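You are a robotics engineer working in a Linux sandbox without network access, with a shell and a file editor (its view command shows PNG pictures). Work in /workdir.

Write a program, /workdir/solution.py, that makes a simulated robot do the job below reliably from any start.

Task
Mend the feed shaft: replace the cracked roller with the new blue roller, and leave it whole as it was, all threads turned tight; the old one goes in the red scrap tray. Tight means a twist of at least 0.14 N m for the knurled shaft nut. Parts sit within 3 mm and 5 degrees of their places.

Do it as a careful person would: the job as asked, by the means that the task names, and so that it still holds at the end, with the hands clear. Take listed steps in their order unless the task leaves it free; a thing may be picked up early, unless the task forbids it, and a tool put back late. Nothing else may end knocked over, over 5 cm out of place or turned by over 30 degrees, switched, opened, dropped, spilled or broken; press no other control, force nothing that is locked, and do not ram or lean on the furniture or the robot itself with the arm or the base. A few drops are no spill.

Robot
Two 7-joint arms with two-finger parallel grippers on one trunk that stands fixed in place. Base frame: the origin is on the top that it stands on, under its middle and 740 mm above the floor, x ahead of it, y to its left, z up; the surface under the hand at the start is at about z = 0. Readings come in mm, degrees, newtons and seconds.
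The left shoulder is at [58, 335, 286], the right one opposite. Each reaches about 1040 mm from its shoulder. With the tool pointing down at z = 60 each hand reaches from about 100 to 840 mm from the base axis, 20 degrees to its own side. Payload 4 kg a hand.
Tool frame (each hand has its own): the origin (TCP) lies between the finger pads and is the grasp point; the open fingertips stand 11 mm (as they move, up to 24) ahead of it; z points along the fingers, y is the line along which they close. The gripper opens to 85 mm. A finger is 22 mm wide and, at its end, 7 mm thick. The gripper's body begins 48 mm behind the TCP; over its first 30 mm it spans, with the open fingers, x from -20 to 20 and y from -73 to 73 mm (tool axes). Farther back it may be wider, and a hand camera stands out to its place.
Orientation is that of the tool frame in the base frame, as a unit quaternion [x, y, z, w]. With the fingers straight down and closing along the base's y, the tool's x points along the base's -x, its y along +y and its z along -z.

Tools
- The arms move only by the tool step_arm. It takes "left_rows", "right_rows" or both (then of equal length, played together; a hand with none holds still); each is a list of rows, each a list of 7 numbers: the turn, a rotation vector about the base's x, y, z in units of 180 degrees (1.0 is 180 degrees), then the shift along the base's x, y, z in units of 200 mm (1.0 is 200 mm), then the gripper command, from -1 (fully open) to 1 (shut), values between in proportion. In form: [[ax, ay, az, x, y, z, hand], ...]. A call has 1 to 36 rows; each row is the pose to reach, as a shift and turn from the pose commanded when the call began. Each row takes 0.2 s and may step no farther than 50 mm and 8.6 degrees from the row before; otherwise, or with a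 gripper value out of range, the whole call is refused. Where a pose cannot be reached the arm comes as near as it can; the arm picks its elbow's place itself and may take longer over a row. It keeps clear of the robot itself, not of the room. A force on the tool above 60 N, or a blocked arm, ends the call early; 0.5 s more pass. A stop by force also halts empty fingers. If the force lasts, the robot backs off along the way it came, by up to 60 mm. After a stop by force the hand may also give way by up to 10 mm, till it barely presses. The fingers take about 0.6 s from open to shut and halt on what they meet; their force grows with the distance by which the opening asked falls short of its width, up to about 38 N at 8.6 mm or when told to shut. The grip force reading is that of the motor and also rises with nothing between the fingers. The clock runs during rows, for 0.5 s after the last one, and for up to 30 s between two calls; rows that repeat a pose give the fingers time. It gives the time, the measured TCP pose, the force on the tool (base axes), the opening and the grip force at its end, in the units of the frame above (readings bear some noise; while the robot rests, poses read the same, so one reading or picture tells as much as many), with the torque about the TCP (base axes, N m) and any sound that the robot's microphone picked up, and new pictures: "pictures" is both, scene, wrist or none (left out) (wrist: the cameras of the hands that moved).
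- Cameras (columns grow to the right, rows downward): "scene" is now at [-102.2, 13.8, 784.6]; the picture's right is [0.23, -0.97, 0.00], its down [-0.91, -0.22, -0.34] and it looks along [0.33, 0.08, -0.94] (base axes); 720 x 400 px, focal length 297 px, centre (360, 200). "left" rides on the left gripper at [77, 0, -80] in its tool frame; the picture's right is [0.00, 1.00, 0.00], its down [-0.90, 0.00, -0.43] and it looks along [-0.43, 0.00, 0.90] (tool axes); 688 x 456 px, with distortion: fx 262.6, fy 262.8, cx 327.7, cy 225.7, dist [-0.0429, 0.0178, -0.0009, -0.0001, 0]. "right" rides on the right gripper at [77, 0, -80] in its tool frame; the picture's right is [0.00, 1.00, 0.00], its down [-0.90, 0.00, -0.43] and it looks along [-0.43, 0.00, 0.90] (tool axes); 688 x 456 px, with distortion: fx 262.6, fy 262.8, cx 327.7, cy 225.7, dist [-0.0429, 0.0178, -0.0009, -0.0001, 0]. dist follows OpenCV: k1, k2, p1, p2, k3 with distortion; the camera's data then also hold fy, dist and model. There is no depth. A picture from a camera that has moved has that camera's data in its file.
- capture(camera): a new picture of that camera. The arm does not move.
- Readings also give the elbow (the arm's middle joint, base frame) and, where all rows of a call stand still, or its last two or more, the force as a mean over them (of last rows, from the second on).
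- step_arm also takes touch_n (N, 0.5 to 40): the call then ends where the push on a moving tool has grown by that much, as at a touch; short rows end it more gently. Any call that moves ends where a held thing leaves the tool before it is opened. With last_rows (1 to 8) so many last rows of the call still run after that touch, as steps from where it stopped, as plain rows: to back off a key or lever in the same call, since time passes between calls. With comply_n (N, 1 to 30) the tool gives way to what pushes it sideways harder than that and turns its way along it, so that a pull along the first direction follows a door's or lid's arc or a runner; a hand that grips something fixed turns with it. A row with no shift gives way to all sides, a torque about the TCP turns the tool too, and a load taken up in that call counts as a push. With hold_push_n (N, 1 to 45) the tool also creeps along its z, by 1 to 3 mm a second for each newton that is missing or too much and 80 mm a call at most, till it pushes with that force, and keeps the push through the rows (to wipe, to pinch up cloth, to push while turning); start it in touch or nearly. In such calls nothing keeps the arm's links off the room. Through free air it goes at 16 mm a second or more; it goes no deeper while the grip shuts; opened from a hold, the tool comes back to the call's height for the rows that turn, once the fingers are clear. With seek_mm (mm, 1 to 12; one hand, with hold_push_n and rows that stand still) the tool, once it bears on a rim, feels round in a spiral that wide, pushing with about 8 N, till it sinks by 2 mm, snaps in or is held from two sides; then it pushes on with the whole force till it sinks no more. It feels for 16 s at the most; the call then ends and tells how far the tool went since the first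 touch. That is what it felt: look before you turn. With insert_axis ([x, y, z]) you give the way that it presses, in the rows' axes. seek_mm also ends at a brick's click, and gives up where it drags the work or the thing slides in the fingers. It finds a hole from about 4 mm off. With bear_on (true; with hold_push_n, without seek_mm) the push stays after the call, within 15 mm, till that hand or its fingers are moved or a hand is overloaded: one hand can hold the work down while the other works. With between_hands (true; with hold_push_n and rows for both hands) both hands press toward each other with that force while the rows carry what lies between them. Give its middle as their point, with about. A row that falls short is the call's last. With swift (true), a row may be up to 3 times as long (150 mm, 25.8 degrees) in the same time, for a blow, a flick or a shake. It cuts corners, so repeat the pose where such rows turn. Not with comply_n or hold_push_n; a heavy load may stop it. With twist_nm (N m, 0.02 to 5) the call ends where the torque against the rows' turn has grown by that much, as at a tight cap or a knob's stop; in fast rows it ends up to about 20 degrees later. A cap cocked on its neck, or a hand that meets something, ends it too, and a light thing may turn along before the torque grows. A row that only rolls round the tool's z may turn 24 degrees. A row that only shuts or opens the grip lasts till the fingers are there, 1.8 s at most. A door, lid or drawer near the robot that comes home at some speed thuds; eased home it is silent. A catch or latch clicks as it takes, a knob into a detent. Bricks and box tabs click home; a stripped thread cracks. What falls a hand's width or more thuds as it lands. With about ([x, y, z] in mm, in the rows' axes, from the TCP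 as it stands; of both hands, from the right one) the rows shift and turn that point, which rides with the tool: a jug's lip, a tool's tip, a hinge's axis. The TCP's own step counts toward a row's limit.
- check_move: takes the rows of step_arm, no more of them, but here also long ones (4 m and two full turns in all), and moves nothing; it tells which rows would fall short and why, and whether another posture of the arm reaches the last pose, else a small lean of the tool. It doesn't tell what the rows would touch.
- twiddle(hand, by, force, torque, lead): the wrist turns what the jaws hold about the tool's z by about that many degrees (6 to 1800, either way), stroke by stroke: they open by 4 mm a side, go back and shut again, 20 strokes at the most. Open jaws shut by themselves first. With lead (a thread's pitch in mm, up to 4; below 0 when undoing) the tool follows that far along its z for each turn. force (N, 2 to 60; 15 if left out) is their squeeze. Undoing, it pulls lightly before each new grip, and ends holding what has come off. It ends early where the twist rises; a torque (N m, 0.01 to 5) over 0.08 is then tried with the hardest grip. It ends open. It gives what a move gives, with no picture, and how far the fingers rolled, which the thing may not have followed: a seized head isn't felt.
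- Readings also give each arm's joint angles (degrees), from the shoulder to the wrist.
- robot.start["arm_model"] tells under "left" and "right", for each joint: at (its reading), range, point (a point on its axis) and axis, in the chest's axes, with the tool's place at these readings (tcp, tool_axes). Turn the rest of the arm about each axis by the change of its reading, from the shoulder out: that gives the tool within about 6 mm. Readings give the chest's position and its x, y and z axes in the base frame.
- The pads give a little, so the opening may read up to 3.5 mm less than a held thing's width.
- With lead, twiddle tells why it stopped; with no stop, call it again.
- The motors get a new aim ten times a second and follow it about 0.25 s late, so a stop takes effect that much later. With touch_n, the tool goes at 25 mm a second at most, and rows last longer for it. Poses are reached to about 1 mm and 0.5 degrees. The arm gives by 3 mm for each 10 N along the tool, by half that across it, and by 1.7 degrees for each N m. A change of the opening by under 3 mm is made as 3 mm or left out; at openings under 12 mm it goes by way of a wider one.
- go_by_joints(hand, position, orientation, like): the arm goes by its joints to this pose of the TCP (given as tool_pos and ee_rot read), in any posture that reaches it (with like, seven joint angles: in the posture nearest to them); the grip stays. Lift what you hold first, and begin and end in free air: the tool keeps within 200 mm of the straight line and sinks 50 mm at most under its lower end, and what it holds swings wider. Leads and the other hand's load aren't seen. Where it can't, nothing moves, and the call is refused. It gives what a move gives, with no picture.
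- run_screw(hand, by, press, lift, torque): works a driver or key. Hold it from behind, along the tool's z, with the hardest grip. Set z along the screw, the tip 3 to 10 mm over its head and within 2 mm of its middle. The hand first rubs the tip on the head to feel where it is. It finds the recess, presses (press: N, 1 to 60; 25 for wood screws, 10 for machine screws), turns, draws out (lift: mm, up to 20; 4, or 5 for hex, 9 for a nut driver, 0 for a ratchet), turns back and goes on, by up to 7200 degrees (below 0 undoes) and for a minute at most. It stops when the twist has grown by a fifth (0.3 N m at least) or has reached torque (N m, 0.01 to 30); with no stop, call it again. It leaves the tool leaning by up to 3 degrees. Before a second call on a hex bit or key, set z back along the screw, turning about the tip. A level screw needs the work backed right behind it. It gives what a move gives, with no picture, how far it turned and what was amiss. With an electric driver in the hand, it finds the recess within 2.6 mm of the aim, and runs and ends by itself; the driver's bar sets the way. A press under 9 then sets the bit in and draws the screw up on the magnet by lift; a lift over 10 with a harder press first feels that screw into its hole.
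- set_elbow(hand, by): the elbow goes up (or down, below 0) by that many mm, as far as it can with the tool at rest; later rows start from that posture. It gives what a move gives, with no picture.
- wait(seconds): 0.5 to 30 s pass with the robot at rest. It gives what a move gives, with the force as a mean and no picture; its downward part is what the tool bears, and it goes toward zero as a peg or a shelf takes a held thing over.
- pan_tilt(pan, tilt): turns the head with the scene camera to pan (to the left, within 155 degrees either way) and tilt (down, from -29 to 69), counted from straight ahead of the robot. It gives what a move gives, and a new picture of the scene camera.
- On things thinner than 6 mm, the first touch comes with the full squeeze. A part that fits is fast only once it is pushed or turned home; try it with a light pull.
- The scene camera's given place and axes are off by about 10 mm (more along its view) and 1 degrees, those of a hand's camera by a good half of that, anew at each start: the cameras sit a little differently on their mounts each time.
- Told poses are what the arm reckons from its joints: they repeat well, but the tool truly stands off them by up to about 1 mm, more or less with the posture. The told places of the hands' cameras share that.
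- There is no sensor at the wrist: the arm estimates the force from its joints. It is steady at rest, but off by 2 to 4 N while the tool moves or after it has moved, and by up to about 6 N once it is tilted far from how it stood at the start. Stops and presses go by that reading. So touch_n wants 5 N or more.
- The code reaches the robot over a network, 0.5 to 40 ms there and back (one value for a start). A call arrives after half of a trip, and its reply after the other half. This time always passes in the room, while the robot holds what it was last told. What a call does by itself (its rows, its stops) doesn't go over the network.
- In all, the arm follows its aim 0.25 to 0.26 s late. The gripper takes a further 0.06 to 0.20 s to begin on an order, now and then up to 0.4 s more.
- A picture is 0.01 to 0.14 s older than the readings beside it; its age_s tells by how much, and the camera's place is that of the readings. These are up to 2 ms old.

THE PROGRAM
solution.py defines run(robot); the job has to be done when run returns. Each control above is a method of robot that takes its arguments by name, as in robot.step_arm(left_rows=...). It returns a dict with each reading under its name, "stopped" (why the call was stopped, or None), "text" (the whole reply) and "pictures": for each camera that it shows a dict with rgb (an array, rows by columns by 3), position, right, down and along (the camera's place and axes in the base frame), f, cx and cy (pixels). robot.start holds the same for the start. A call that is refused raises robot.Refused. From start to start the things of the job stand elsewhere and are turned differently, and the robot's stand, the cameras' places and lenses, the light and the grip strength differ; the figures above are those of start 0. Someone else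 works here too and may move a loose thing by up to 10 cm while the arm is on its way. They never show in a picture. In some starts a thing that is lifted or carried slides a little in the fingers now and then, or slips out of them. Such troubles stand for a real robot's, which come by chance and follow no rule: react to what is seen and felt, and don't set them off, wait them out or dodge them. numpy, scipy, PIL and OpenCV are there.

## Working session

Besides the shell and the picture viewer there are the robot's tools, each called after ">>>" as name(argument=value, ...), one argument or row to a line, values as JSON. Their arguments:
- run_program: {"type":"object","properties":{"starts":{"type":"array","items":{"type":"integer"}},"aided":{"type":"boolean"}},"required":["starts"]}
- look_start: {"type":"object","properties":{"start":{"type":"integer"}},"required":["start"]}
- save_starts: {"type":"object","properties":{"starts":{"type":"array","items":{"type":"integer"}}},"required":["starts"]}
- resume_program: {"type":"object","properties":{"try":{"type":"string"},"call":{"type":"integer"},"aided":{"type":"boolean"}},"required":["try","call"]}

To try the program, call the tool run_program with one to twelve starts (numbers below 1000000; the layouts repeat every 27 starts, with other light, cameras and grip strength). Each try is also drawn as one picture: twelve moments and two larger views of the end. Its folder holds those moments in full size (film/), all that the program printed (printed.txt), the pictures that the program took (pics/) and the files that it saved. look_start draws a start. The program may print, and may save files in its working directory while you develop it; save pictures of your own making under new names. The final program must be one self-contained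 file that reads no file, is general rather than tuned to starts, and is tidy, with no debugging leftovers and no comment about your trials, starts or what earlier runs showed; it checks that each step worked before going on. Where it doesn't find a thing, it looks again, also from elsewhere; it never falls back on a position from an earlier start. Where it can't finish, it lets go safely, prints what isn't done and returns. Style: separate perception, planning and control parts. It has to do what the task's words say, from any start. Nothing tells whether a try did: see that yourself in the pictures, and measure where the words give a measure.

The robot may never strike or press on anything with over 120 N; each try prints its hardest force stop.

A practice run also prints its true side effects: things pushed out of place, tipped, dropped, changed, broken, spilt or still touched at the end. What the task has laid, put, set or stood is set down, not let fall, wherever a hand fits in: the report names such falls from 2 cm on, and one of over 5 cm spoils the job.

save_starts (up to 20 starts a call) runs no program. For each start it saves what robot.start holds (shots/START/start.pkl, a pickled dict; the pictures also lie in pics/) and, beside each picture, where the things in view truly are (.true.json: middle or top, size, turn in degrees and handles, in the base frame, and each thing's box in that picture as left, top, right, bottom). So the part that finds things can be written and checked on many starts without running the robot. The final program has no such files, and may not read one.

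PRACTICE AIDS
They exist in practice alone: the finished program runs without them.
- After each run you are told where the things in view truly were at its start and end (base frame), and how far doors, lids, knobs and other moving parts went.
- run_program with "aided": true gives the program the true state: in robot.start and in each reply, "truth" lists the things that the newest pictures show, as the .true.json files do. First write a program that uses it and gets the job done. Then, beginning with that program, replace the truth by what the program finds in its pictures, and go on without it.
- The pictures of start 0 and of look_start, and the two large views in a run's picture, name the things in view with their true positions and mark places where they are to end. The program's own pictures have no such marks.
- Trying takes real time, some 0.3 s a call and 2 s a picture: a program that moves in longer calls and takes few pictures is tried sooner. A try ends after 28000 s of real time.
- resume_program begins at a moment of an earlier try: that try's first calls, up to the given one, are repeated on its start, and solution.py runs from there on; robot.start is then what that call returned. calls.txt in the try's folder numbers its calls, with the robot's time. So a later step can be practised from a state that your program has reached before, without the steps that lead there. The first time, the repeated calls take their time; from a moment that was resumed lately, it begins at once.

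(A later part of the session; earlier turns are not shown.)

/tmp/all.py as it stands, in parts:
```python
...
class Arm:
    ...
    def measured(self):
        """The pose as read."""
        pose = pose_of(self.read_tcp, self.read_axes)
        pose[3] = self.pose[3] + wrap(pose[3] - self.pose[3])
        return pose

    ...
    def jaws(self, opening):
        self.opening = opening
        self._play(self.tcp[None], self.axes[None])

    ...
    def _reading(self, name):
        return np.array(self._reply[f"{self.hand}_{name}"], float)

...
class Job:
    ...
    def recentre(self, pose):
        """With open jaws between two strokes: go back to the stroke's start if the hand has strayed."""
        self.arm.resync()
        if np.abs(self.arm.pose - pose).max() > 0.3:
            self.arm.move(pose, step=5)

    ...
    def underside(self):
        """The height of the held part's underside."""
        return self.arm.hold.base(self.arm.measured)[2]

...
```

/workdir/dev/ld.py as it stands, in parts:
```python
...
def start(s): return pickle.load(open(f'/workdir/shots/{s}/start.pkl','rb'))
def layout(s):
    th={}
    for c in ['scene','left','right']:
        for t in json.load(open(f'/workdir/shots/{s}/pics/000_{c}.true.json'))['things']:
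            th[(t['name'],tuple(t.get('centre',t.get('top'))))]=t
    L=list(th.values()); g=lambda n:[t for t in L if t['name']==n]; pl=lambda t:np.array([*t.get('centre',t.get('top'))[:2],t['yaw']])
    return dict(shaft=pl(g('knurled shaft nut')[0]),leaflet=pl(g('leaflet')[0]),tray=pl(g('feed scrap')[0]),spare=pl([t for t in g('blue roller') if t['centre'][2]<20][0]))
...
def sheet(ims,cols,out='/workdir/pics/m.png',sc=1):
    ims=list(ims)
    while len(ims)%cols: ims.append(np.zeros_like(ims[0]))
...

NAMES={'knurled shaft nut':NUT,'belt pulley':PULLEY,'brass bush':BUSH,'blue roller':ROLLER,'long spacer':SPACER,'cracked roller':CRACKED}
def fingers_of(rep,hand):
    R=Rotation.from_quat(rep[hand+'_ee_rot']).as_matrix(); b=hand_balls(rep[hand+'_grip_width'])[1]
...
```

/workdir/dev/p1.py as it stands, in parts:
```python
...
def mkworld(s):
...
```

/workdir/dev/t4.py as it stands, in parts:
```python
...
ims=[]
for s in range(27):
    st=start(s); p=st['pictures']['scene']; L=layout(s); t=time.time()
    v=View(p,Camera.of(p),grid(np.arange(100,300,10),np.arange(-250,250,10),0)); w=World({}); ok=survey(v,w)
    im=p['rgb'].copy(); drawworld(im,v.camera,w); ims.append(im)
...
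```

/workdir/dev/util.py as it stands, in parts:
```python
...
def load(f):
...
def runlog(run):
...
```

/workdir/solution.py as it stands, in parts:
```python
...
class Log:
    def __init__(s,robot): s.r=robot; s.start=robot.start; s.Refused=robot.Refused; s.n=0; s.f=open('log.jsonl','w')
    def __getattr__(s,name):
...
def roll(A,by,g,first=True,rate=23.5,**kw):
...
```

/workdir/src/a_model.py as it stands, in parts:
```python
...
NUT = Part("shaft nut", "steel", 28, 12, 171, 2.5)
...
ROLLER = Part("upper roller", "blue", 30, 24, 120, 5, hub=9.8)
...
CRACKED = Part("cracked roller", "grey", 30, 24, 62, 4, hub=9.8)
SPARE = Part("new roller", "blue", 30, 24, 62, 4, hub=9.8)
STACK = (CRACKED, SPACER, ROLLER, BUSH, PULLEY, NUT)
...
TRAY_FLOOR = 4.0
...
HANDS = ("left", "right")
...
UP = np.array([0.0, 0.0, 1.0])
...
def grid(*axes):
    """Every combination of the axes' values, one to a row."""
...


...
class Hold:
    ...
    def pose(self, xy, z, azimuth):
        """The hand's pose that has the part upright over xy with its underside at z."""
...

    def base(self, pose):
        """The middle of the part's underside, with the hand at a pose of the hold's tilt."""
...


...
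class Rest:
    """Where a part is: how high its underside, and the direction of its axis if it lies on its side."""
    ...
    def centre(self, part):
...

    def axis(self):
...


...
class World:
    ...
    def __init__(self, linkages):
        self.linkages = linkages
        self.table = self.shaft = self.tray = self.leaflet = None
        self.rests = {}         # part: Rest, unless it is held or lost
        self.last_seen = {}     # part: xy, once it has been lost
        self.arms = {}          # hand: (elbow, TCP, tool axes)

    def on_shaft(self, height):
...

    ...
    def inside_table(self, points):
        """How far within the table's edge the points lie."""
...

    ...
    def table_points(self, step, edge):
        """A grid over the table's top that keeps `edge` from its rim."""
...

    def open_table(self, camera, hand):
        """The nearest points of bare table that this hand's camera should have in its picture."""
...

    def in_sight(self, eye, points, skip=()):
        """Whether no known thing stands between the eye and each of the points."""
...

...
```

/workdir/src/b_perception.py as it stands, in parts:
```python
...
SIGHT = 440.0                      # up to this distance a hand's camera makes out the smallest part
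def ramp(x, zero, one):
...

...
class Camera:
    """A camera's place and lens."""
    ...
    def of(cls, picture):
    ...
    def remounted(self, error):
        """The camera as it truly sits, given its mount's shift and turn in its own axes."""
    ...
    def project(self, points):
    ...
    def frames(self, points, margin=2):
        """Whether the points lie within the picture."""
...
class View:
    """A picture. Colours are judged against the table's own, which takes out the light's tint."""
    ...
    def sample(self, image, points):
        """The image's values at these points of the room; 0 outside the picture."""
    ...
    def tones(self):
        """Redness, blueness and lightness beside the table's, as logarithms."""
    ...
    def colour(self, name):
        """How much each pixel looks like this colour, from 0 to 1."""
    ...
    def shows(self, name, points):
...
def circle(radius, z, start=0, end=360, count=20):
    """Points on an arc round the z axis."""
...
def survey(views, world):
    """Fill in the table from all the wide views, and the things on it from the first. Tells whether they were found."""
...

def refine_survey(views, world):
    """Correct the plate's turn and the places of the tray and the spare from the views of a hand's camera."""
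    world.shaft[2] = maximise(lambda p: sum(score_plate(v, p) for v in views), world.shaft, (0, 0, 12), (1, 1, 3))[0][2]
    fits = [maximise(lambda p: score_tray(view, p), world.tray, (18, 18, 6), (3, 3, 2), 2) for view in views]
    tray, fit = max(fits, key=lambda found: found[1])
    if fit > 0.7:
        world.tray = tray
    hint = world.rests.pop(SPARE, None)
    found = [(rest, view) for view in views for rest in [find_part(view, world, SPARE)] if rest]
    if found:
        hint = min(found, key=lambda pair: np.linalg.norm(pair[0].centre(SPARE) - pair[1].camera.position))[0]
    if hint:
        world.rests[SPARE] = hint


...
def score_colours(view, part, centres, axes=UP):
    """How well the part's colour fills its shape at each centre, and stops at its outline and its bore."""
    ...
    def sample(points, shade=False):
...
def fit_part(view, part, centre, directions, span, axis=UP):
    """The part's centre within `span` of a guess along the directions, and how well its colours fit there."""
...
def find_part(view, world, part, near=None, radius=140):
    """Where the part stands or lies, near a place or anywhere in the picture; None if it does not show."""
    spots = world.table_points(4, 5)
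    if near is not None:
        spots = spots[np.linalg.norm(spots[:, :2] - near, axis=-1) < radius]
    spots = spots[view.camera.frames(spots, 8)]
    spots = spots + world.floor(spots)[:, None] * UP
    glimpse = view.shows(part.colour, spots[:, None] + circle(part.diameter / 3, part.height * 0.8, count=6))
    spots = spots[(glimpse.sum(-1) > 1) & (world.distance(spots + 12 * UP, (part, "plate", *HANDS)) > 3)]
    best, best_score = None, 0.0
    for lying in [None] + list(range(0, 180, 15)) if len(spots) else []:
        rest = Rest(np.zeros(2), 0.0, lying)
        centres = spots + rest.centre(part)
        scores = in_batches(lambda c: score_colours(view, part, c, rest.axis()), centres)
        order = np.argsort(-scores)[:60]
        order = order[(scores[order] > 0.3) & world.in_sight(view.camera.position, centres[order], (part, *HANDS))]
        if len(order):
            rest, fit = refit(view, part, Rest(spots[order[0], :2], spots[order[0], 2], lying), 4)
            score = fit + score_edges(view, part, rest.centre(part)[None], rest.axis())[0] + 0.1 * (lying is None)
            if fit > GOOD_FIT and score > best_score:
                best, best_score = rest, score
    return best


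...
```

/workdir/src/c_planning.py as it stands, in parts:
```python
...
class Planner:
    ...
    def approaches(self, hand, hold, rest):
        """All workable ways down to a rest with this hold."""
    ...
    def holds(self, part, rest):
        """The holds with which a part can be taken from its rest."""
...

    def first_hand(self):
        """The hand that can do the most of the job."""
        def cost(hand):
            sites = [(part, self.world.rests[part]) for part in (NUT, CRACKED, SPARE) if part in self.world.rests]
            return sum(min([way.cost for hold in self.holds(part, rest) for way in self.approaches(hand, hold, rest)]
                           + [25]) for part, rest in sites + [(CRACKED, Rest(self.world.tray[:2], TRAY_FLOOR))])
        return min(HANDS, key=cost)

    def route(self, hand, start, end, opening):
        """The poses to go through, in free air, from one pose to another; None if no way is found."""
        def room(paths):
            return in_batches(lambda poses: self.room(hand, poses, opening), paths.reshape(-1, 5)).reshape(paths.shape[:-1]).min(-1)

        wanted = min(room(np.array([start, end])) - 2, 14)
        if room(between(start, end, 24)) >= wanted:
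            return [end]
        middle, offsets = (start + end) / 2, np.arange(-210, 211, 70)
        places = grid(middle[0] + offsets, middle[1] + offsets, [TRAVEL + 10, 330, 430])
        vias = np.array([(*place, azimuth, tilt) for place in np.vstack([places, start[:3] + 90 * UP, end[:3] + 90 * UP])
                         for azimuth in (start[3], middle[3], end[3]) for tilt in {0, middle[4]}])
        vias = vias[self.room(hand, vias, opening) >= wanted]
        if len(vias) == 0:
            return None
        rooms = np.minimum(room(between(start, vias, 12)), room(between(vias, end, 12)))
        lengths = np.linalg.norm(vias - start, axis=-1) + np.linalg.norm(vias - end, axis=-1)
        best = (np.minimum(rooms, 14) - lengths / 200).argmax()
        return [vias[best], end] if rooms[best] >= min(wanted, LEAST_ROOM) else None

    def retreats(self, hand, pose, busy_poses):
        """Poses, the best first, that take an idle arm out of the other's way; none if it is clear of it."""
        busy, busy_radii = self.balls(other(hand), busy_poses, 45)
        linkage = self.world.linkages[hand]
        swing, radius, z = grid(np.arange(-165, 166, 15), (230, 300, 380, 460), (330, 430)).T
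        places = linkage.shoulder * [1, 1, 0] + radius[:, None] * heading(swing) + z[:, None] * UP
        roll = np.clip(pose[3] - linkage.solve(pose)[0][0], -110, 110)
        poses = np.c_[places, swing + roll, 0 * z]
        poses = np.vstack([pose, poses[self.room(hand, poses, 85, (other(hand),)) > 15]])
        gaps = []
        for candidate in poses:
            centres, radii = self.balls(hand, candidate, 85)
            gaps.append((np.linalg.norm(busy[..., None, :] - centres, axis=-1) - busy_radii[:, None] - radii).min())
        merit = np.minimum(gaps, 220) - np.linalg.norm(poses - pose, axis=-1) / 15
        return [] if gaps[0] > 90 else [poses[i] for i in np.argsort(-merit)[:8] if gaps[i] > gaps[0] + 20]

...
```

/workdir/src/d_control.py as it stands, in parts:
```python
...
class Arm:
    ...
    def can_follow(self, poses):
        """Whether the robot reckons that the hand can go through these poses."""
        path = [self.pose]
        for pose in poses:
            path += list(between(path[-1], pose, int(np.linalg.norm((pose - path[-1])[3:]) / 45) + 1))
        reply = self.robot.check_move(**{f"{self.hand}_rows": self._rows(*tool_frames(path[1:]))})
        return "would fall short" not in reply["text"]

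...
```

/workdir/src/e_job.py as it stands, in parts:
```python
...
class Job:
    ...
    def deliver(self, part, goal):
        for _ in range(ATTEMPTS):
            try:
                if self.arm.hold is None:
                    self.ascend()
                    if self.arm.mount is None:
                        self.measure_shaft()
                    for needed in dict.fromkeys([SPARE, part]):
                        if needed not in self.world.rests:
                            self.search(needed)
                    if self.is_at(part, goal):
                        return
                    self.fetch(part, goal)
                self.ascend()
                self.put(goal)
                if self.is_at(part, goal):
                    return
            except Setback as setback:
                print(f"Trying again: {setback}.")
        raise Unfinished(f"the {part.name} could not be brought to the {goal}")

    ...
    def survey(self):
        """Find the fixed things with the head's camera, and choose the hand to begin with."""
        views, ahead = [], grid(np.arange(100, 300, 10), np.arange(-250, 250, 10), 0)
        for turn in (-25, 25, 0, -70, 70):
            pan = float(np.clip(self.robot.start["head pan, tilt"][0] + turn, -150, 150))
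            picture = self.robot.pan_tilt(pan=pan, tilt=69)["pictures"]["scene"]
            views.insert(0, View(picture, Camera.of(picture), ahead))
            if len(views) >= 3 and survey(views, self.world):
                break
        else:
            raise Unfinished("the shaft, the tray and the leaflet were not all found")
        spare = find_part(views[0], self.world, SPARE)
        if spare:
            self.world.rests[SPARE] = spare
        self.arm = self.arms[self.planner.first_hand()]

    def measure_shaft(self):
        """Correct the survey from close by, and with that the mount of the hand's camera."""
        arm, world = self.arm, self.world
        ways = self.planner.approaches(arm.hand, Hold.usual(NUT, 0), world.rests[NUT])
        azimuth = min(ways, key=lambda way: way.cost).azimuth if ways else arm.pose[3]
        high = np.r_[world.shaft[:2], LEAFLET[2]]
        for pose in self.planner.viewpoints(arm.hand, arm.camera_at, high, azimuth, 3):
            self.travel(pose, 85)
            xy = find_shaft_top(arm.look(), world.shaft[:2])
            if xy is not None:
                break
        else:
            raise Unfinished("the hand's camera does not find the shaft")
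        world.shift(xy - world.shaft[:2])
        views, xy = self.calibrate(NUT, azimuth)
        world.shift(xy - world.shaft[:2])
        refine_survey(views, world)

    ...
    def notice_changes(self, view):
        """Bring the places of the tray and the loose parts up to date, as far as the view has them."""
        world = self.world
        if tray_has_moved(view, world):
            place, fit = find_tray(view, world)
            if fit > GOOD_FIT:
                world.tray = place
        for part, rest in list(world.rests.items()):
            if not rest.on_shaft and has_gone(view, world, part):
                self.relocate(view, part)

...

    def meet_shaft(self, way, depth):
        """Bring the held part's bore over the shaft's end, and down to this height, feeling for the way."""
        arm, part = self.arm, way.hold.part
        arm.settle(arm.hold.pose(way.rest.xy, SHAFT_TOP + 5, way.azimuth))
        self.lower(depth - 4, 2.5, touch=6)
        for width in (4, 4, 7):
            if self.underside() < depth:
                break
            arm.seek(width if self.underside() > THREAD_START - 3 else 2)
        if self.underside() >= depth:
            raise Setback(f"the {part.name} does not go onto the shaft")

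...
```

```bash
cd /workdir && python3 - <<'E'
p='/workdir/src/c_planning.py'; s=open(p).read()
s=s.replace('''        merit = np.minimum(gaps, 220) - np.linalg.norm(poses - pose, axis=-1) / 15
''','''        merit = (np.minimum(gaps, 200) - np.linalg.norm(poses - pose, axis=-1) / 15
                 + np.minimum(self.world.inside_table(poses[:, :3]), 0) / 5)
''')
open(p,'w').write(s)
E
python3 dev/p1.py $(seq 1 7) $(seq 9 17) $(seq 19 24) 26 | sed 's/@\[[^]]*\]//g'
```

```text
1 3s [park left [-59. 775. 330. 215.   0.] legs1] | nut:r20/0 r43 ±70>r20/0 r31 | pul:r20/0 r43>r70/0 r28 | bus:r70/0 r43>r70/0 r18 | rol:r70/0 r43>r-60/0 r25 | spa:r-60/30 r35>r-70/30 r41 | rol:r-10/30 r35>r-10/30 r14 | rol:r-60/30 r27>r-60/30 r34 | spa:r-70/30 r41>r-70/30 r31 | rol:r-60/0 r25>r-60/0 r37 | bus:r-60/0 r18>r-60/0 r37 | pul:r70/0 r28>r70/0 r43 | nut:r20/0 r31>r20/0 r43 ±70
2 3s nut:r130/0 r49 ±70>r110/0 r30 | pul:r110/0 r49>r110/0 r24 | bus:r110/0 r49>r90/0 r25 | [park left [259. 445. 430. 140.   0.] legs1] | rol:r90/0 r48>r90/0 r30 | [park left [385. 655. 330. 155.   0.] legs1] | spa:r140/30 r27>r240/30 r28 | rol:r10/30 r27 via>r30/30 r14 | rol:r60/30 r12>r10/30 r27 | spa:r0/30 r26>r0/30 r32 | [park left [-265.  655.  330.  245.    0.] legs1] | rol:r0/0 r34>r0/0 r48 | bus:r-0/0 r32>r0/0 r49 | pul:r-10/0 r25>r-10/0 r49 | nut:r20/0 r46>r20/0 r49 ±70
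3 3s nut:r150/0 r47 ±70>r130/0 r25 | [park left [-265.  655.  330.  245.    0.] legs1] | pul:r130/0 r40>r130/0 r25 | bus:r130/0 r40>r130/0 r33 | rol:r130/0 r40>r130/0 r46 | spa:r160/30 r27>r150/30 r25 | rol:r10/30 r28 via>r10/30 r14 | rol:r-30/30 r30>r-30/30 r40 | spa:r-30/30 r38>r-30/30 r41 | rol:r-30/0 r46>r-30/0 r47 | bus:r60/0 r28>r60/0 r47 | pul:r60/0 r34>r60/0 r47 | nut:r60/0 r35>r60/0 r47 ±70
4 3s nut:r140/0 r47 ±70>r120/0 r30 | pul:r120/0 r42>r110/0 r31 | [park left [385. 655. 330. 155.   0.] legs1] | bus:r110/0 r43>r110/0 r27 | rol:r110/0 r43>r120/0 r24 | spa:r160/30 r33>r140/30 r31 | [park left [-265.  655.  330.  245.    0.] legs1] | rol:r10/30 r26 via>r10/30 r14 | rol:r10/30 r9>r10/30 r26 | spa:r-70/30 r33>r-60/30 r27 | rol:r-60/0 r24>r-60/0 r37 | bus:r-50/0 r25>r-50/0 r47 | pul:r-50/0 r35>r-50/0 r47 | nut:r20/0 r43>r20/0 r47 ±70
5 3s [park right [ 427. -428.  430.   95.    0.] legs1] | nut:l-150/0 r22 ±70>l-150/0 r38 | pul:l-150/0 r20>l-150/0 r29 | bus:l-150/0 r19>l-130/0 r25 | rol:l-130/20 r28>l-70/20 r25 | spa:l-70/30 r27>l-70/30 r26 | rol:l-10/30 r28>l-10/30 r14 | rol:l0/30 r13>l0/30 r24 | spa:l-70/30 r26>l-70/30 r27 | rol:l-70/20 r25>l-70/20 r34 | bus:l-60/0 r27>l-60/0 r19 | pul:l-50/0 r27>l-50/0 r20 | nut:l-50/0 r35>l-50/0 r22 ±70
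6 3s [park right [ 360. -330.  430.  110.    0.] legs1] | nut:l-160/0 r17 ±70>l-160/0 r19 | pul:l-130/20 r26>l-70/20 r24 | bus:l-70/20 r30>l-60/20 r27 | rol:l-60/20 r28>l-10/20 r28 | spa:l-20/30 r26>l-60/30 r24 | [park right [ -55. -131.  430.  230.    0.] legs2] | rol:l-20/30 r24>l0/30 r14 | rol:l-20/30 r29>l-20/30 r24 | spa:l-60/30 r24>l-50/30 r25 | rol:l-10/20 r28>l-40/20 r26 | [park right [ 504. -449.  330.   95.    0.] legs2] | bus:l-50/0 r28>l-50/0 r14 | pul:l-50/20 r25>l-50/20 r30 | nut:l-50/0 r19>l-50/0 r17 ±70
7 3s [park left [290. 728. 330. 170.   0.] legs1] | nut:r10/0 r45 ±70>r10/0 r28 | pul:r10/0 r45>r10/0 r35 | [park left [-170.  728.  330.  230.    0.] legs2] | bus:r10/0 r45>r10/0 r26 | rol:r10/0 r45>r-50/0 r25 | spa:r-50/30 r35>r-50/30 r31 | rol:r0/30 r32>r-0/30 r15 | rol:r-60/30 r27>r-60/30 r30 | spa:r-60/30 r33>r-60/30 r31 | rol:r-50/0 r25>r-50/0 r44 | bus:r-50/0 r26>r-50/0 r44 | pul:r-50/0 r28>r-50/0 r44 | nut:r10/0 r28>r10/0 r45 ±70
9 3s [park left [385. 655. 330. -65.   0.] legs1] | nut:r140/0 r46 ±70>r110/0 r27 | pul:r110/0 r45>r110/0 r29 | bus:r110/0 r44>r110/0 r30 | rol:r110/0 r42>r110/0 r26 | spa:r140/30 r27>r50/30 r25 | rol:r0/30 r36>r-0/30 r14 | rol:r20/30 r15>r20/30 r26 | spa:r30/30 r30>r20/30 r26 | rol:r20/0 r26>r20/0 r42 | bus:r50/0 r33>r50/0 r44 | pul:r50/0 r37>r50/0 r45 | nut:r50/0 r34>r50/0 r46 ±70
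10 3s nut:r140/0 r46 ±70>r120/0 r27 | [park left [-170.  728.  330.  230.    0.] legs1] | pul:r120/0 r39>r120/0 r25 | bus:r120/0 r39>r100/0 r32 | rol:r100/0 r46>r130/0 r31 | spa:r170/30 r38>r160/30 r31 | rol:r0/30 r31 via>r0/30 r14 | rol:r10/30 r25>r10/30 r25 | spa:r-80/30 r27>r-70/30 r26 | rol:r-60/0 r26>r-60/0 r38 | bus:r-60/0 r39>r-60/0 r38 | pul:r-60/0 r25>r-60/0 r38 | nut:r20/0 r43>r20/0 r46 ±70
11 3s [park right [ 360. -330.  430.  110.    0.] legs1] | nut:l-140/0 r18 ±70>l-140/0 r24 | pul:l-120/20 r26>l-90/20 r26 | bus:l-90/20 r29>l-80/20 r25 | rol:l-80/20 r29>l-80/20 r28 | spa:l-80/30 r30>l-50/30 r24 | rol:l-110/30 r28>l-120/30 r14 | [park right [ 259. -445.  430.   80.    0.] legs1] | rol:l-40/30 r24>l-40/30 r30 | spa:l-30/30 r26>l-30/30 r31 | rol:l-80/20 r28>l-80/20 r29 | bus:l-80/20 r25>l-80/20 r30 | pul:l-80/20 r30>l-80/20 r32 | nut:l-80/0 r24>l-80/0 r18 ±70
12 3s [park right [ 360. -330.  330.  110.    0.] legs1] | nut:l-150/0 r13 ±70>l-150/0 r22 | pul:l-100/20 r25>l-80/20 r25 | bus:l-80/20 r25>l-80/20 r30 | rol:l-80/20 r23>l-40/20 r29 | spa:l-40/30 r28>l-40/30 r18 | [park right [ -55. -131.  330.  230.    0.] legs2] | rol:l-30/30 r25>l-0/30 r14 | [park right [ -55. -131.  430.  230.    0.] legs1] | rol:l-50/30 r21>l-50/30 r28 | spa:l-40/30 r18>l-40/30 r28 | rol:l-40/20 r29>l-50/20 r23 | bus:l-60/20 r29>l-60/20 r25 | pul:l-60/20 r27>l-60/20 r27 | nut:l-60/0 r22>l-60/0 r13 ±70
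13 3s [park left [290. 728. 330. -50.   0.] legs1] | nut:r150/0 r45 ±70>r150/0 r33 | pul:r150/0 r45>r180/0 r31 | bus:r180/0 r45>r180/0 r47 | rol:r180/0 r45>r50/0 r27 | spa:r0/30 r31>r-20/30 r31 | rol:r0/30 r31>r-0/30 r14 | rol:r50/30 r23>r10/30 r24 | spa:r-20/30 r31>r-20/30 r44 | rol:r-30/0 r25>r-30/0 r45 | bus:r-50/0 r27>r-50/0 r45 | pul:r-50/0 r31>r-50/0 r45 | nut:r40/0 r30>r40/0 r45 ±70
14 3s [park left [179. 774. 330. 185.   0.] legs1] | nut:r-40/0 r29 ±40>r-40/0 r37 | pul:r-40/0 r26>r-40/0 r31 | bus:r-40/0 r25>r-20/0 r26 | rol:r-30/0 r22>r-30/0 r27 | spa:r-30/30 r46>r-30/30 r29 | rol:r0/30 r30>r10/30 r14 | rol:r10/30 r21>r0/30 r30 | spa:r-30/30 r29>r-30/30 r46 | rol:r-30/0 r27>r-30/0 r22 | bus:r-60/0 r27>r-60/0 r25 | pul:r-60/0 r37>r-60/0 r26 | nut:r-60/0 r30>r-40/0 r29 ±40
15 3s [park left [-59. 774. 330. 215.   0.] legs1] | nut:r30/0 r40 ±70>r30/0 r37 | pul:r30/0 r40>r30/0 r31 | bus:r30/0 r40>r30/0 r37 | rol:r30/0 r40>r30/0 r25 | spa:r-10/30 r31>r-50/30 r27 | rol:r-10/30 r31>r-10/30 r14 | rol:r-20/30 r13>r-20/30 r38 | spa:r-50/30 r27>r-50/30 r47 | rol:r-50/0 r32>r-50/0 r40 | bus:r-50/0 r37>r-50/0 r40 | pul:r-50/0 r30>r-50/0 r40 | nut:r10/0 r35>r10/0 r40 ±70
16 4s [park left [290. 728. 330. 170.   0.] legs1] | nut:r0/0 r45 ±60>r-60/0 r25 | pul:r-60/0 r27>r-60/0 r30 | bus:r-60/0 r27>r-60/0 r14 | rol:r-60/0 r27>r-60/0 r14 via | spa:r-60/30 r25 via>r-50/30 r29 | rol:r-20/30 r25>r0/30 r14 | rol:r40/30 r11>r-20/30 r25 | spa:r-50/30 r29>r-50/30 r29 | rol:r-50/20 r36 via>r-50/20 r38 via | bus:r-50/0 r14>r-50/0 r37 | pul:r-50/0 r30>r-50/0 r37 | nut:r-60/0 r25>r0/0 r45 ±60
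17 3s [park left [-265.  655.  330.  245.    0.] legs1] | nut:r140/0 r47 ±70>r170/0 r28 | pul:r170/0 r45>r120/0 r26 | bus:r120/0 r44>r220/0 r16 | rol:r220/0 r38>r120/0 r16 | spa:r140/30 r26>r-50/30 r28 via | rol:r20/30 r28>r30/30 r10 | rol:r100/30 r15>r140/30 r26 | spa:r-50/30 r28 via>r-40/30 r26 | rol:r-60/0 r16>r-60/0 r32 | bus:r-70/0 r13>r-60/0 r32 | pul:r50/0 r26>r50/0 r45 | nut:r50/0 r41>r50/0 r47 ±70
19 3s nut:l-150/0 r48 ±70>l-150/0 r32 | [park right [ 290. -728.  330. -170.    0.] legs1] | pul:l-150/0 r48>l-130/0 r26 | bus:l-130/0 r47>l-210/0 r20 | rol:l-210/0 r48>l-210/0 r16 | spa:l-150/30 r22>l-50/30 r24 | rol:l40/30 r31>l40/30 r11 | rol:l20/30 r26>l20/30 r42 | spa:l-50/30 r24>l-20/30 r25 | rol:l-20/0 r16>l-20/0 r48 | bus:l-210/0 r20 via>l-210/0 r48 | pul:l-130/0 r26>l-130/0 r47 | nut:l-130/0 r29>l-130/0 r47 ±70
20 3s [park right [ 440. -330.  430.  110.    0.] legs1] | nut:l-150/0 r32 ±70>l-120/0 r29 | pul:l-120/0 r31>l-60/0 r29 | [park right [ 272. -542.  430.   65.    0.] legs1] | bus:l-60/0 r29>l-60/0 r34 | rol:l-60/0 r27>l-60/0 r16 | spa:l-40/30 r25>l-60/30 r27 | rol:l-30/30 r28>l-30/30 r14 | rol:l-10/30 r19>l-10/30 r34 | spa:l-60/30 r27>l-40/30 r25 | rol:l-40/20 r30>l-40/20 r35 | bus:l-40/0 r33>l-40/0 r29 | pul:l-40/0 r29>l-40/0 r31 | nut:l-40/0 r29>l-40/0 r32 ±70
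21 3s [park left [-59. 774. 330. 215.   0.] legs1] | nut:r10/0 r37 ±70>r10/0 r29 | pul:r10/0 r36>r30/0 r30 | bus:r30/0 r33>r50/0 r27 | rol:r50/0 r29>r50/0 r6 | spa:r0/30 r26 via>r-30/30 r26 | rol:r-10/30 r33>r-10/30 r9 | rol:r170/30 r30>r210/30 r26 | spa:r-30/30 r26 via>r-30/30 r48 | rol:r-70/20 r34>r-70/20 r41 | bus:r-50/0 r33>r-50/0 r40 | pul:r-50/0 r23>r-50/0 r40 | nut:r10/0 r29>r10/0 r37 ±70
22 3s [park left [282. 390. 430. -95.   0.] legs1] | nut:r130/0 r48 ±70>r200/0 r26 | [park left [-265.  655.  330.   25.    0.] legs2] | pul:r200/0 r47>r200/0 r46 | bus:r200/0 r46>r220/0 r24 | rol:r220/0 r32>r220/0 r16 | spa:r170/30 r25>r80/30 r22 | rol:r0/30 r33>r-0/30 r15 | rol:r110/30 r8>r140/30 r28 | spa:r70/30 r23>r20/30 r25 | rol:r20/20 r30>r20/20 r33 | bus:r40/0 r24>r40/0 r46 | pul:r40/0 r32>r40/0 r47 | nut:r40/0 r25>r40/0 r48 ±70
23 3s [park left [385. 655. 330. 155.   0.] legs1] | [park left [-170.  729.  330.  230.    0.] legs1] | nut:r10/0 r45 ±70>r10/0 r28 | pul:r10/0 r45>r10/0 r36 | bus:r10/0 r45>r-50/0 r21 | rol:r-50/0 r43>r70/0 r27 | spa:r10/30 r26>r-50/30 r32 | rol:r-20/30 r46>r-20/30 r14 | rol:r-30/30 r27>r-30/30 r44 | spa:r-50/30 r32>r-50/30 r35 | rol:r70/0 r27>r70/0 r32 | bus:r150/0 r33 via>r150/0 r29 | pul:r150/0 r36>r150/0 r29 | nut:r10/0 r28 via>r10/0 r45 ±70
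24 3s nut:r140/0 r46 ±70>r130/0 r26 | [park left [-265.  655.  330.  245.    0.] legs1] | pul:r130/0 r45>r100/0 r26 | bus:r100/0 r43>r90/0 r24 | rol:r90/0 r42>r210/0 r26 | spa:r140/30 r26>r0/30 r30 via | rol:r-10/30 r41>r-10/30 r12 | rol:r-60/30 r27>r-30/30 r27 | spa:r-30/30 r33>r-30/30 r31 | rol:r-30/0 r18>r-30/0 r42 | bus:r10/0 r24>r10/0 r43 | pul:r10/0 r38>r10/0 r45 | nut:r50/0 r28>r50/0 r46 ±70
26 3s nut:l-150/0 r20 ±70>l-150/0 r24 | [park right [ 350. -408.  430.   95.    0.] legs1] | pul:l-150/0 r18>l-150/0 r29 | bus:l-130/20 r27>l-110/20 r25 | rol:l-110/20 r29>l-110/20 r28 | spa:l-100/30 r29>l-90/30 r25 | [park right [ -55. -131.  430.  230.    0.] legs2] | rol:l-10/30 r26>l0/30 r14 | rol:l0/30 r15>l-10/30 r26 | spa:l-50/30 r30>l-50/30 r29 | rol:l-30/20 r26>l-30/20 r28 | bus:l-30/20 r30>l-30/20 r30 | pul:l-20/0 r27>l-20/0 r18 | nut:l-20/0 r24>l-20/0 r20 ±70
```

```bash
cd /workdir && cat > dev/tail.py <<'E'


# ---- development only ----
import json, traceback, time
np.set_printoptions(suppress=True, linewidth=200, precision=1)
class Log:
    def __init__(s,robot): s.r=robot; s.start=robot.start; s.Refused=robot.Refused; s.n=0; s.t=0; s.f=open('log.jsonl','w'); s.truth={}
    def __getattr__(s,name):
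        fn=getattr(s.r,name)
        def call(**kw):
            s.n+=1; r=fn(**kw); s.t=r.get('t',s.t); s.last=r
            s.f.write(json.dumps(dict(n=s.n,call=name,kw=kw,reply={k:v for k,v in r.items() if k!='pictures'},pics=list(r.get('pictures',{})),stack=[f.name for f in traceback.extract_stack()[-8:-1]]),default=lambda o:np.asarray(o).tolist())+'\n'); s.f.flush()
            if r.get('heard'): print('   heard',s.n,r['heard'])
            if name=='check_move' and 'would fall short' in r['text']: print('   check',s.n,r['text'][:400].replace('\n',' / '))
            return r
        return call
def _trace(cls,name,fmt):
    fn=getattr(cls,name)
    def wrapped(self,*a,**k):
        r=fn(self,*a,**k); print(f'[{self.robot.n} {self.robot.t:.0f}s] {name}',fmt(self,r,*a)); return r
    setattr(cls,name,wrapped)
_w=lambda s:f'shaft {s.world.shaft} tray {s.world.tray} leaf {s.world.leaflet} table {s.world.table} spare {s.world.rests.get(SPARE)} hand {s.arm.hand}'
_trace(Job,'survey',lambda s,r:_w(s)); _trace(Job,'measure_shaft',lambda s,r:_w(s))
_trace(Job,'calibrate',lambda s,r,*a:f'{s.arm.mount.round(2).tolist()} {r[1]} views {len(r[0])}')
_trace(Job,'begin',lambda s,r,way,*a:f'{way.hand} {way.hold.part.name} {way.poses[-1]} stroke {way.stroke} q {s.arm._reading("joint angles").round()}')
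_trace(Job,'grasp',lambda s,r,way:f'w {s.arm.width} out {s.arm.hold.out:.1f} below {s.arm.hold.below:.1f} ({way.hold.below:.1f}) ref {s.gripped_at}')
_trace(Job,'meet_shaft',lambda s,r,*a:f'{s.underside():.1f}')
_trace(Job,'search',lambda s,r,p:f'{p.name} {s.world.rests[p]}')
_trace(Job,'relocate',lambda s,r,v,p:f'{p.name} {s.world.rests.get(p)}')
_trace(Arm,'seek',lambda s,r,w:f'{w} -> {s.hold.base(s.measured)}')
_trace(Job,'deliver',lambda s,r,p,g:f'DONE {p.name} {s.world.rests[p]}')
_release=Job.release
def _rel(self,rest): print(f'   release at {self.arm.hold.base(self.arm.measured)} F {self.arm._reading("wrist_force")}'); _release(self,rest)
Job.release=_rel
_run=run
def run(robot):
    t0=time.time(); robot=Log(robot)
    try: _run(robot)
    except Exception: print(traceback.format_exc())
    print('end',robot.n,robot.t,'real',round(time.time()-t0))
E
cat > dev/torque.py <<'E'
def _tighten(self,way):
    arm=self.arm; rb=self.robot
    def show(tag):
        r=rb.wait(seconds=.8); T=[t for t in rb.capture(camera=arm.hand).get('truth',[]) if 'nut' in t['name']] if tag!='x' else []
        print('   tq',tag,'az %.1f %.1f'%(arm.pose[3],arm.measured[3]),'M',r[arm.hand+'_moment'],'F',r[arm.hand+'_wrist_force'],[(t['centre'][2],t['yaw']) for t in T])
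    show('stop'); arm.jaws(NUT.opening); show('open')
    arm.roll(way.azimuth+way.stroke-arm.pose[3],0,NUT.opening); self.recentre(way.hold.pose(way.rest.xy,NUT.seat,way.azimuth+way.stroke)); show('back'); arm.jaws(0); show('shut')
    for k in range(int(TQ_STEPS)):
        arm.roll(-5,0,0); show('x' if k%2==0 else 'turn')
    arm.jaws(NUT.opening); show('open')
    self.world.rests[NUT].floor=NUT.seat; self.nut_tight=True
TQ_STEPS=22
Job.tighten=_tighten
E
cat > dev/build.sh <<'E'
#!/bin/sh
cd /workdir; cat src/[a-e]_*.py "$@" > solution.py; python3 -c "import ast;ast.parse(open('solution.py').read())"; python3 -m pyflakes solution.py 2>/dev/null; wc -l solution.py
E
chmod +x dev/build.sh; dev/build.sh dev/tail.py dev/torque.py
sed -i 's/ok=survey(v,w)/ok=survey([v],w)/' dev/t4.py
cat > /tmp/a.py <<'E'
exec(open('/workdir/dev/p1.py').read().split("if __name__")[0])
for s in range(27):
    st=start(s); p=st['pictures']['scene']; L=layout(s)
    v=View(p,Camera.of(p),grid(np.arange(100,300,10),np.arange(-250,250,10),0)); w=mkworld(s)[1]; survey([v],w); t=time.time(); r=find_part(v,w,SPARE)
    print(s,None if r is None else ((r.xy-L['spare'][:2]-(w.shaft-L['shaft'])[:2]).round(),r.floor,r.lying,score_colours(v,SPARE,r.centre(SPARE)[None],r.axis())),round(time.time()-t,1))
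E
python3 /tmp/a.py
```

```text
1715 solution.py
0 None 0.2
1 None 0.5
2 None 0.2
3 None 0.2
4 None 0.4
5 None 0.4
6 None 0.1
7 None 0.5
8 None 0.1
9 None 0.1
10 None 0.2
11 None 0.2
12 None 0.1
13 None 0.2
14 None 0.2
15 None 0.3
16 None 0.2
17 None 0.1
18 None 0.4
19 None 0.2
20 None 0.3
21 None 0.3
22 None 0.2
23 None 0.1
24 None 0.5
25 None 0.2
26 None 0.2
```

```bash
cd /workdir && wc -l src/*; cat > /tmp/a.py <<'E'
exec(open('/workdir/dev/p1.py').read().split("if __name__")[0])
ims=[]
for s in range(27):
    st=start(s); p=st['pictures']['scene']; L=layout(s)
    v=View(p,Camera.of(p),grid(np.arange(100,300,10),np.arange(-250,250,10),0)); w=mkworld(s)[1]; survey([v],w)
    c=np.r_[L['spare'][:2]+(w.shaft-L['shaft'])[:2],12]
    spots=w.table_points(4,30); spots=spots[np.linalg.norm(spots[:,:2]-w.shaft[:2],axis=-1)<420]
    ring=np.vstack([circle(13,z,count=10) for z in (12,22)])
    sc=v.shows('blue',spots[:,None]+ring).mean(-1)-v.shows('blue',spots[:,None]+circle(27,12)).mean(-1); o=np.argsort(-sc)[:400]; o=o[w.in_sight(v.camera.position,spots[o]+18*UP,HANDS)]
    far=o[np.linalg.norm(spots[o]-spots[o[0]],axis=-1)>40]
    print(s,(spots[o[0]]-c)[:2].round(),sc[o[0]].round(2),sc[far[:1]].round(2),fit_part(v,SPARE,c,np.eye(3)[:2],14)[1].round(2))
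    u,vv=v.camera.project(c).astype(int); ims.append(np.hstack([p['rgb'][vv-20:vv+20,u-20:u+20],np.repeat((v.colour('blue')[vv-20:vv+20,u-20:u+20,None]*255).astype(np.uint8),3,2)]))
sheet(ims,6,sc=3.5)
E
python3 /tmp/a.py
```

```text
  333 src/a_model.py
  433 src/b_perception.py
  261 src/c_planning.py
  153 src/d_control.py
  482 src/e_job.py
 1662 total
0 [-3. -2.] 0.24 [0.17] 0.31
1 [0. 1.] 0.33 [0.16] 0.47
2 [-5. -2.] 0.17 [0.13] 0.22
3 [-1. -5.] 0.18 [0.13] 0.26
4 [-0.  1.] 0.28 [0.14] 0.41
5 [-39.  62.] 0.23 [0.04] 0.08
6 [-4.  2.] 0.21 [0.06] 0.25
7 [-6. -3.] 0.3 [0.14] 0.44
8 [-34. 200.] 0.08 [0.05] 0.13
9 [-30. -40.] 0.16 [0.13] 0.22
10 [ 74. 158.] 0.15 [0.08] 0.07
11 [177. 188.] 0.11 [0.07] 0.0
12 [146. 208.] 0.12 [0.06] 0.02
13 [ -2. 210.] 0.18 [0.14] 0.14
14 [104. 146.] 0.15 [0.08] 0.02
15 [152. 240.] 0.16 [0.1] 0.19
16 [-25.  -1.] 0.11 [0.11] 0.26
17 [-7. -5.] 0.14 [0.05] 0.18
18 [ -8. 220.] 0.18 [0.1] 0.0
19 [-3.  2.] 0.28 [0.1] 0.36
20 [-2.  3.] 0.29 [0.13] 0.45
21 [-5. -5.] 0.18 [0.15] 0.27
22 [ 1. -5.] 0.18 [0.13] 0.3
23 [-74.   8.] 0.13 [0.09] 0.15
24 [-3. -2.] 0.33 [0.14] 0.47
25 [ 96. -40.] 0.17 [0.04] 0.06
26 [ 46. 228.] 0.17 [0.12] 0.12
```

View /workdir/pics/m.png

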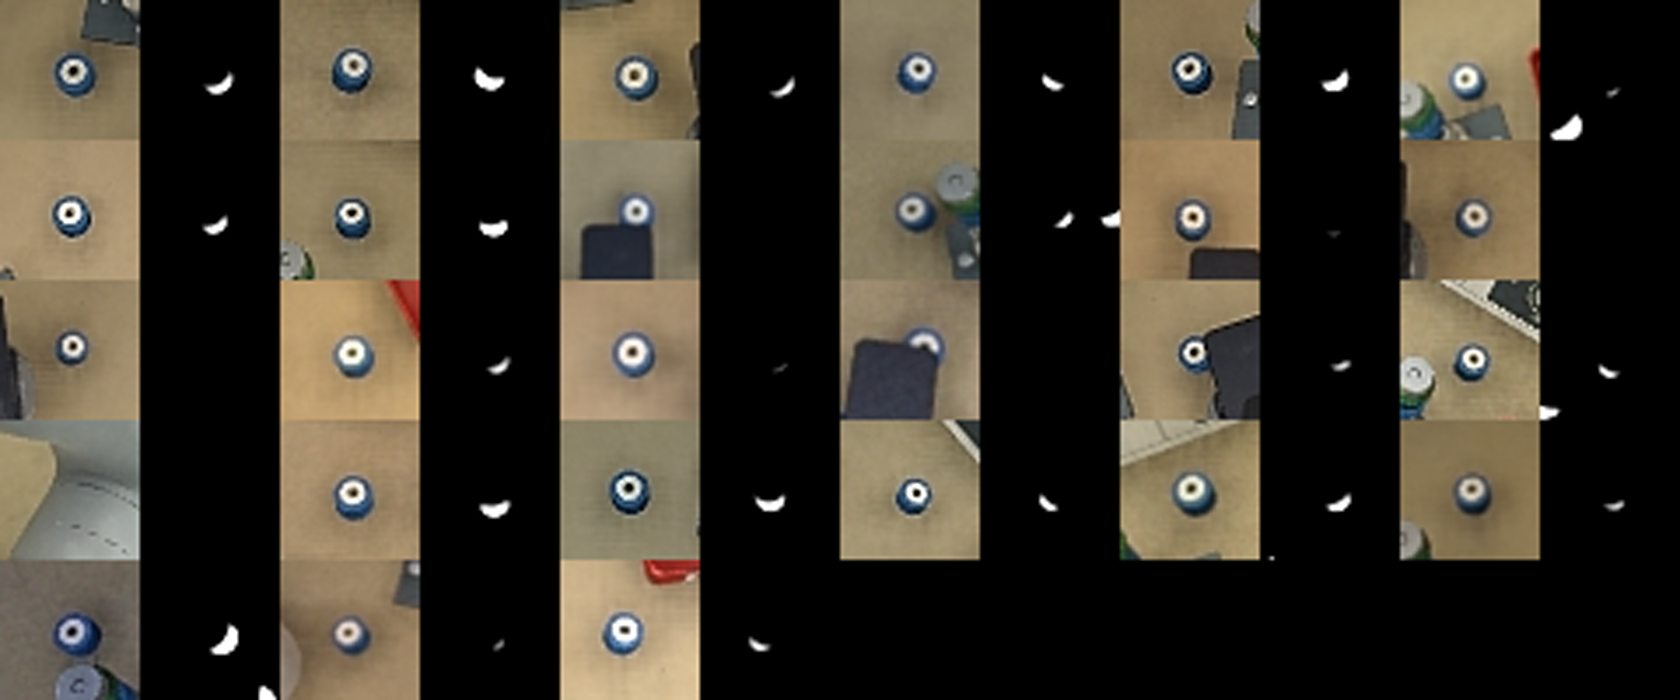

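```bash
cd /workdir && python3 - <<'E'
p='/workdir/src/b_perception.py'; s=open(p).read()
s=s.replace('''def refine_survey(''','''def glimpse_spare(view, world):
    """The xy of a lone bluish speck of a roller's size in a wide view; None if there is none."""
    spots = world.table_points(5, 30) + SPARE.height / 2 * UP
    speck = view.sample(ramp(view.tones[1], 0.1, 0.3), spots[:, None] + circle(9, 0, count=8)).mean(-1)
    scores = speck * view.shows("table", spots[:, None] + circle(30, 0)).mean(-1)
    order = np.flatnonzero(scores > 0.6)
    order = order[world.in_sight(view.camera.position, spots[order] + 10 * UP, HANDS)]
    return spots[order[scores[order].argmax()], :2] if len(order) else None


def refine_survey(''')
s=s.replace('''    hint = world.rests.pop(SPARE, None)
    found = [(rest, view) for view in views for rest in [find_part(view, world, SPARE)] if rest]
    if found:
        hint = min(found, key=lambda pair: np.linalg.norm(pair[0].centre(SPARE) - pair[1].camera.position))[0]
    if hint:
        world.rests[SPARE] = hint
''','''    found = [(rest, view.camera.position) for view in views for rest in [find_part(view, world, SPARE)] if rest]
    if found:
        world.rests[SPARE] = min(found, key=lambda pair: np.linalg.norm(pair[0].centre(SPARE) - pair[1]))[0]
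''')
s=s.replace('''    spots = spots[view.camera.frames(spots, 8)]
''','''    spots = spots[view.camera.frames(spots, 8) & (np.linalg.norm(spots - view.camera.position, axis=-1) < 1.2 * SIGHT)]
''')
open(p,'w').write(s)
p='/workdir/src/e_job.py'; s=open(p).read()
s=s.replace('''        spare = find_part(views[0], self.world, SPARE)
        if spare:
            self.world.rests[SPARE] = spare
''','''        spare = glimpse_spare(views[0], self.world)
        if spare is not None:
            self.world.last_seen[SPARE] = spare
''')
open(p,'w').write(s)
p='/workdir/src/c_planning.py'; s=open(p).read()
a=s.index("    def first_hand"); b=s.index("    def route")
s=s[:a]+'''    def first_hand(self):
        """The hand that can do the most of the job."""
        world = self.world
        sites = [(NUT, world.rests[NUT]), (CRACKED, world.rests[CRACKED]), (CRACKED, Rest(world.tray[:2], TRAY_FLOOR))]
        sites += [(part, Rest(xy)) for part, xy in world.last_seen.items()]

        def cost(hand):
            return sum(min([25] + [way.cost for hold in self.holds(part, rest) for way in self.approaches(hand, hold, rest)])
                       for part, rest in sites)

        return min(HANDS, key=cost)

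'''+s[b:]
open(p,'w').write(s)
p='/workdir/src/a_model.py'; s=open(p).read()
s=s.replace("# part: xy, once it has been lost","# part: xy, where to begin looking for it")
open(p,'w').write(s)
E
cat > /tmp/a.py <<'E'
exec(open('/workdir/dev/p1.py').read().split("if __name__")[0])
for s in range(27):
    st=start(s); p=st['pictures']['scene']; L=layout(s)
    v=View(p,Camera.of(p),grid(np.arange(100,300,10),np.arange(-250,250,10),0)); w=mkworld(s)[1]; survey([v],w); r=glimpse_spare(v,w)
    print(s,None if r is None else (r-L['spare'][:2]-(w.shaft-L['shaft'])[:2]).round(),end='; ')
# false and true positives of find_part in hand views
L=util.runlog('runs/006_start0'); m=np.load('dev/mount0.npy')[:6]; w=mkworld(0)[1]; print()
for n in (45,47,57,69,81,83,93,95,105,109,114,122,127,135,140,147,152,159,164,172,177):
    e=L[n]; p=util.load(e['files']['right']); cam=Camera.of(p).remounted(m); w.rests={}
    T=[t for t in e['reply']['truth'] if t['name'] in NAMES]
    w.rests={q:w.on_shaft(q.seat) for q in STACK if any(t['centre'][2]>60 and t['centre'][2]<185 and NAMES[t['name']] is q for t in T)}
    v=View(p,cam,w.open_table(cam,'right'),fingers_of(e['reply'],'right')); out=[]; t0=time.time()
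    for q in STACK:
        keep=w.rests.pop(q,None) if q is not ROLLER else None; r=find_part(v,w,q)
        if keep: w.rests[q]=keep
        tr=[t['centre'] for t in T if NAMES[t['name']] is q and t['centre'][2]<30]
        if r or tr: out.append(q.name[-6:]+':'+('MISS%.0f'%np.linalg.norm(tr[0]-cam.position) if r is None else ('ok' if any(np.linalg.norm(r.xy-c[:2])<4 for c in tr) and r.lying is None else f'FALSE{r.xy.round()}{r.lying}')+'%.2f'%score_colours(v,q,r.centre(q)[None],r.axis())[0]))
    print(n,' '.join(out),'%.1fs'%(time.time()-t0))
E
python3 /tmp/a.py
```

```text
0 [-2.  1.]; 1 [6. 1.]; 2 [-2. -3.]; 3 [ 2. -1.]; 4 [-0.  4.]; 5 [-3.  4.]; 6 [1. 3.]; 7 [-7. -1.]; 8 None; 9 [ 4. -3.]; 10 [-5.  2.]; 11 [-3. -3.]; 12 [3. 1.]; 13 [-1.  3.]; 14 [-0. -3.]; 15 None; 16 [ 3. -3.]; 17 [-7. -6.]; 18 None; 19 [0. 2.]; 20 [1. 3.]; 21 [-3. -2.]; 22 [-4. -5.]; 23 [-1.  3.]; 24 [-1.  1.]; 25 [-7. -3.]; 26 [0. 8.]; 
45 roller:FALSE[251. 195.]31.00.83 spacer:FALSE[ 78. 234.]95.00.64 roller:ok0.90 ft nut:ok0.94 2.3s
47 roller:FALSE[258. 198.]None0.83 spacer:FALSE[-32. 172.]98.00.49 roller:ok0.81 pulley:FALSE[103.  88.]130.00.72 ft nut:ok0.87 2.8s
57 roller:FALSE[252. 205.]150.00.82 spacer:FALSE[ 17. 295.]57.00.60 roller:FALSE[ 79. 159.]36.00.55 pulley:FALSE[264. 151.]91.00.54 ft nut:ok0.95 2.9s
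69 roller:FALSE[256. 206.]127.00.76 spacer:FALSE[ 43. 204.]57.00.52 roller:MISS293 s bush:ok0.75 pulley:ok0.69 ft nut:ok0.92 2.6s
81 roller:FALSE[-32. 233.]90.00.91 spacer:FALSE[ 161. -244.]-12.00.73 roller:ok1.00 s bush:FALSE[262.  77.]78.00.71 pulley:FALSE[267. 133.]119.00.57 ft nut:FALSE[191.  91.]160.00.84 3.1s
83 roller:FALSE[129. 170.]None0.61 spacer:FALSE[ 97. 167.]63.00.49 roller:MISS317 s bush:MISS260 pulley:MISS270 ft nut:FALSE[140.  82.]90.00.75 1.6s
93 roller:FALSE[-72. -50.]131.00.70 spacer:ok0.93 roller:ok1.00 s bush:ok0.83 pulley:FALSE[256. 159.]None0.74 ft nut:FALSE[186. 135.]-7.00.81 3.1s
95 roller:FALSE[141.  86.]94.00.71 spacer:FALSE[175. 139.]53.00.77 roller:MISS315 s bush:MISS257 pulley:MISS267 ft nut:FALSE[140.  84.]91.00.75 1.4s
105 roller:FALSE[ 283. -505.]60.00.79 spacer:FALSE[ -58. -184.]101.00.96 roller:MISS352 s bush:MISS202 pulley:MISS256 ft nut:FALSE[ 199. -169.]None0.82 2.1s
109 roller:FALSE[ 206. -151.]122.00.95 spacer:FALSE[199.  12.]139.00.97 roller:ok1.00 s bush:MISS324 pulley:FALSE[283. 135.]None0.71 ft nut:FALSE[110. 104.]-1.00.70 3.1s
114 roller:FALSE[ 212. -162.]25.00.96 spacer:FALSE[199.  14.]135.00.83 roller:FALSE[265.  18.]None0.86 s bush:FALSE[261.  76.]57.00.79 pulley:FALSE[254. 140.]2.00.60 ft nut:ok0.84 2.7s
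122 roller:FALSE[-71. -53.]131.00.82 spacer:ok0.94 roller:ok1.00 s bush:FALSE[262.  76.]7.00.83 pulley:FALSE[257. 162.]None0.75 ft nut:FALSE[261. 204.]None0.83 3.1s
127 roller:FALSE[-31. 232.]33.00.51 spacer:FALSE[175. 138.]57.00.67 roller:FALSE[ 22. 239.]50.00.64 s bush:MISS280 pulley:MISS290 ft nut:FALSE[-27. 216.]111.00.67 1.9s
135 roller:FALSE[39. 18.]81.00.75 spacer:FALSE[ 188. -240.]112.00.95 roller:ok1.00 s bush:ok0.60 pulley:FALSE[267. 132.]118.00.57 ft nut:FALSE[190.  92.]165.00.81 2.9s
140 roller:FALSE[ 210. -155.]18.00.92 spacer:FALSE[-57.  62.]111.00.78 roller:FALSE[28. 56.]133.00.68 s bush:FALSE[258.  84.]103.00.76 pulley:FALSE[253. 133.]67.00.52 ft nut:ok0.89 3.1s
147 roller:FALSE[ 215. -156.]158.00.78 spacer:FALSE[ 29. 213.]57.00.64 s bush:ok0.73 pulley:FALSE[272. 144.]42.00.63 ft nut:ok0.92 2.6s
152 roller:FALSE[ 211. -155.]21.00.91 spacer:FALSE[39. 35.]None0.76 roller:FALSE[ 87. 135.]118.00.60 s bush:FALSE[  7. 102.]67.00.65 pulley:ok0.53 ft nut:ok0.86 3.0s
159 roller:FALSE[ 216. -154.]162.00.78 spacer:FALSE[  8. 302.]57.00.72 roller:FALSE[45. 94.]108.00.75 pulley:FALSE[271. 135.]130.00.58 ft nut:ok0.95 3.0s
164 roller:FALSE[ 212. -155.]34.00.95 spacer:FALSE[50.  6.]None0.80 roller:FALSE[109.  85.]111.00.64 s bush:FALSE[ 61. 113.]104.00.66 pulley:FALSE[55. 99.]19.00.70 ft nut:ok0.85 3.0s
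172 roller:FALSE[250. 199.]7.00.83 spacer:FALSE[152. 100.]77.01.00 ft nut:ok0.94 1.9s
177 roller:FALSE[ 212. -157.]1.00.78 spacer:FALSE[-25. 135.]96.00.34 pulley:FALSE[ 92. 134.]88.00.70 ft nut:FALSE[ 209. -171.]None0.70 2.4s
```

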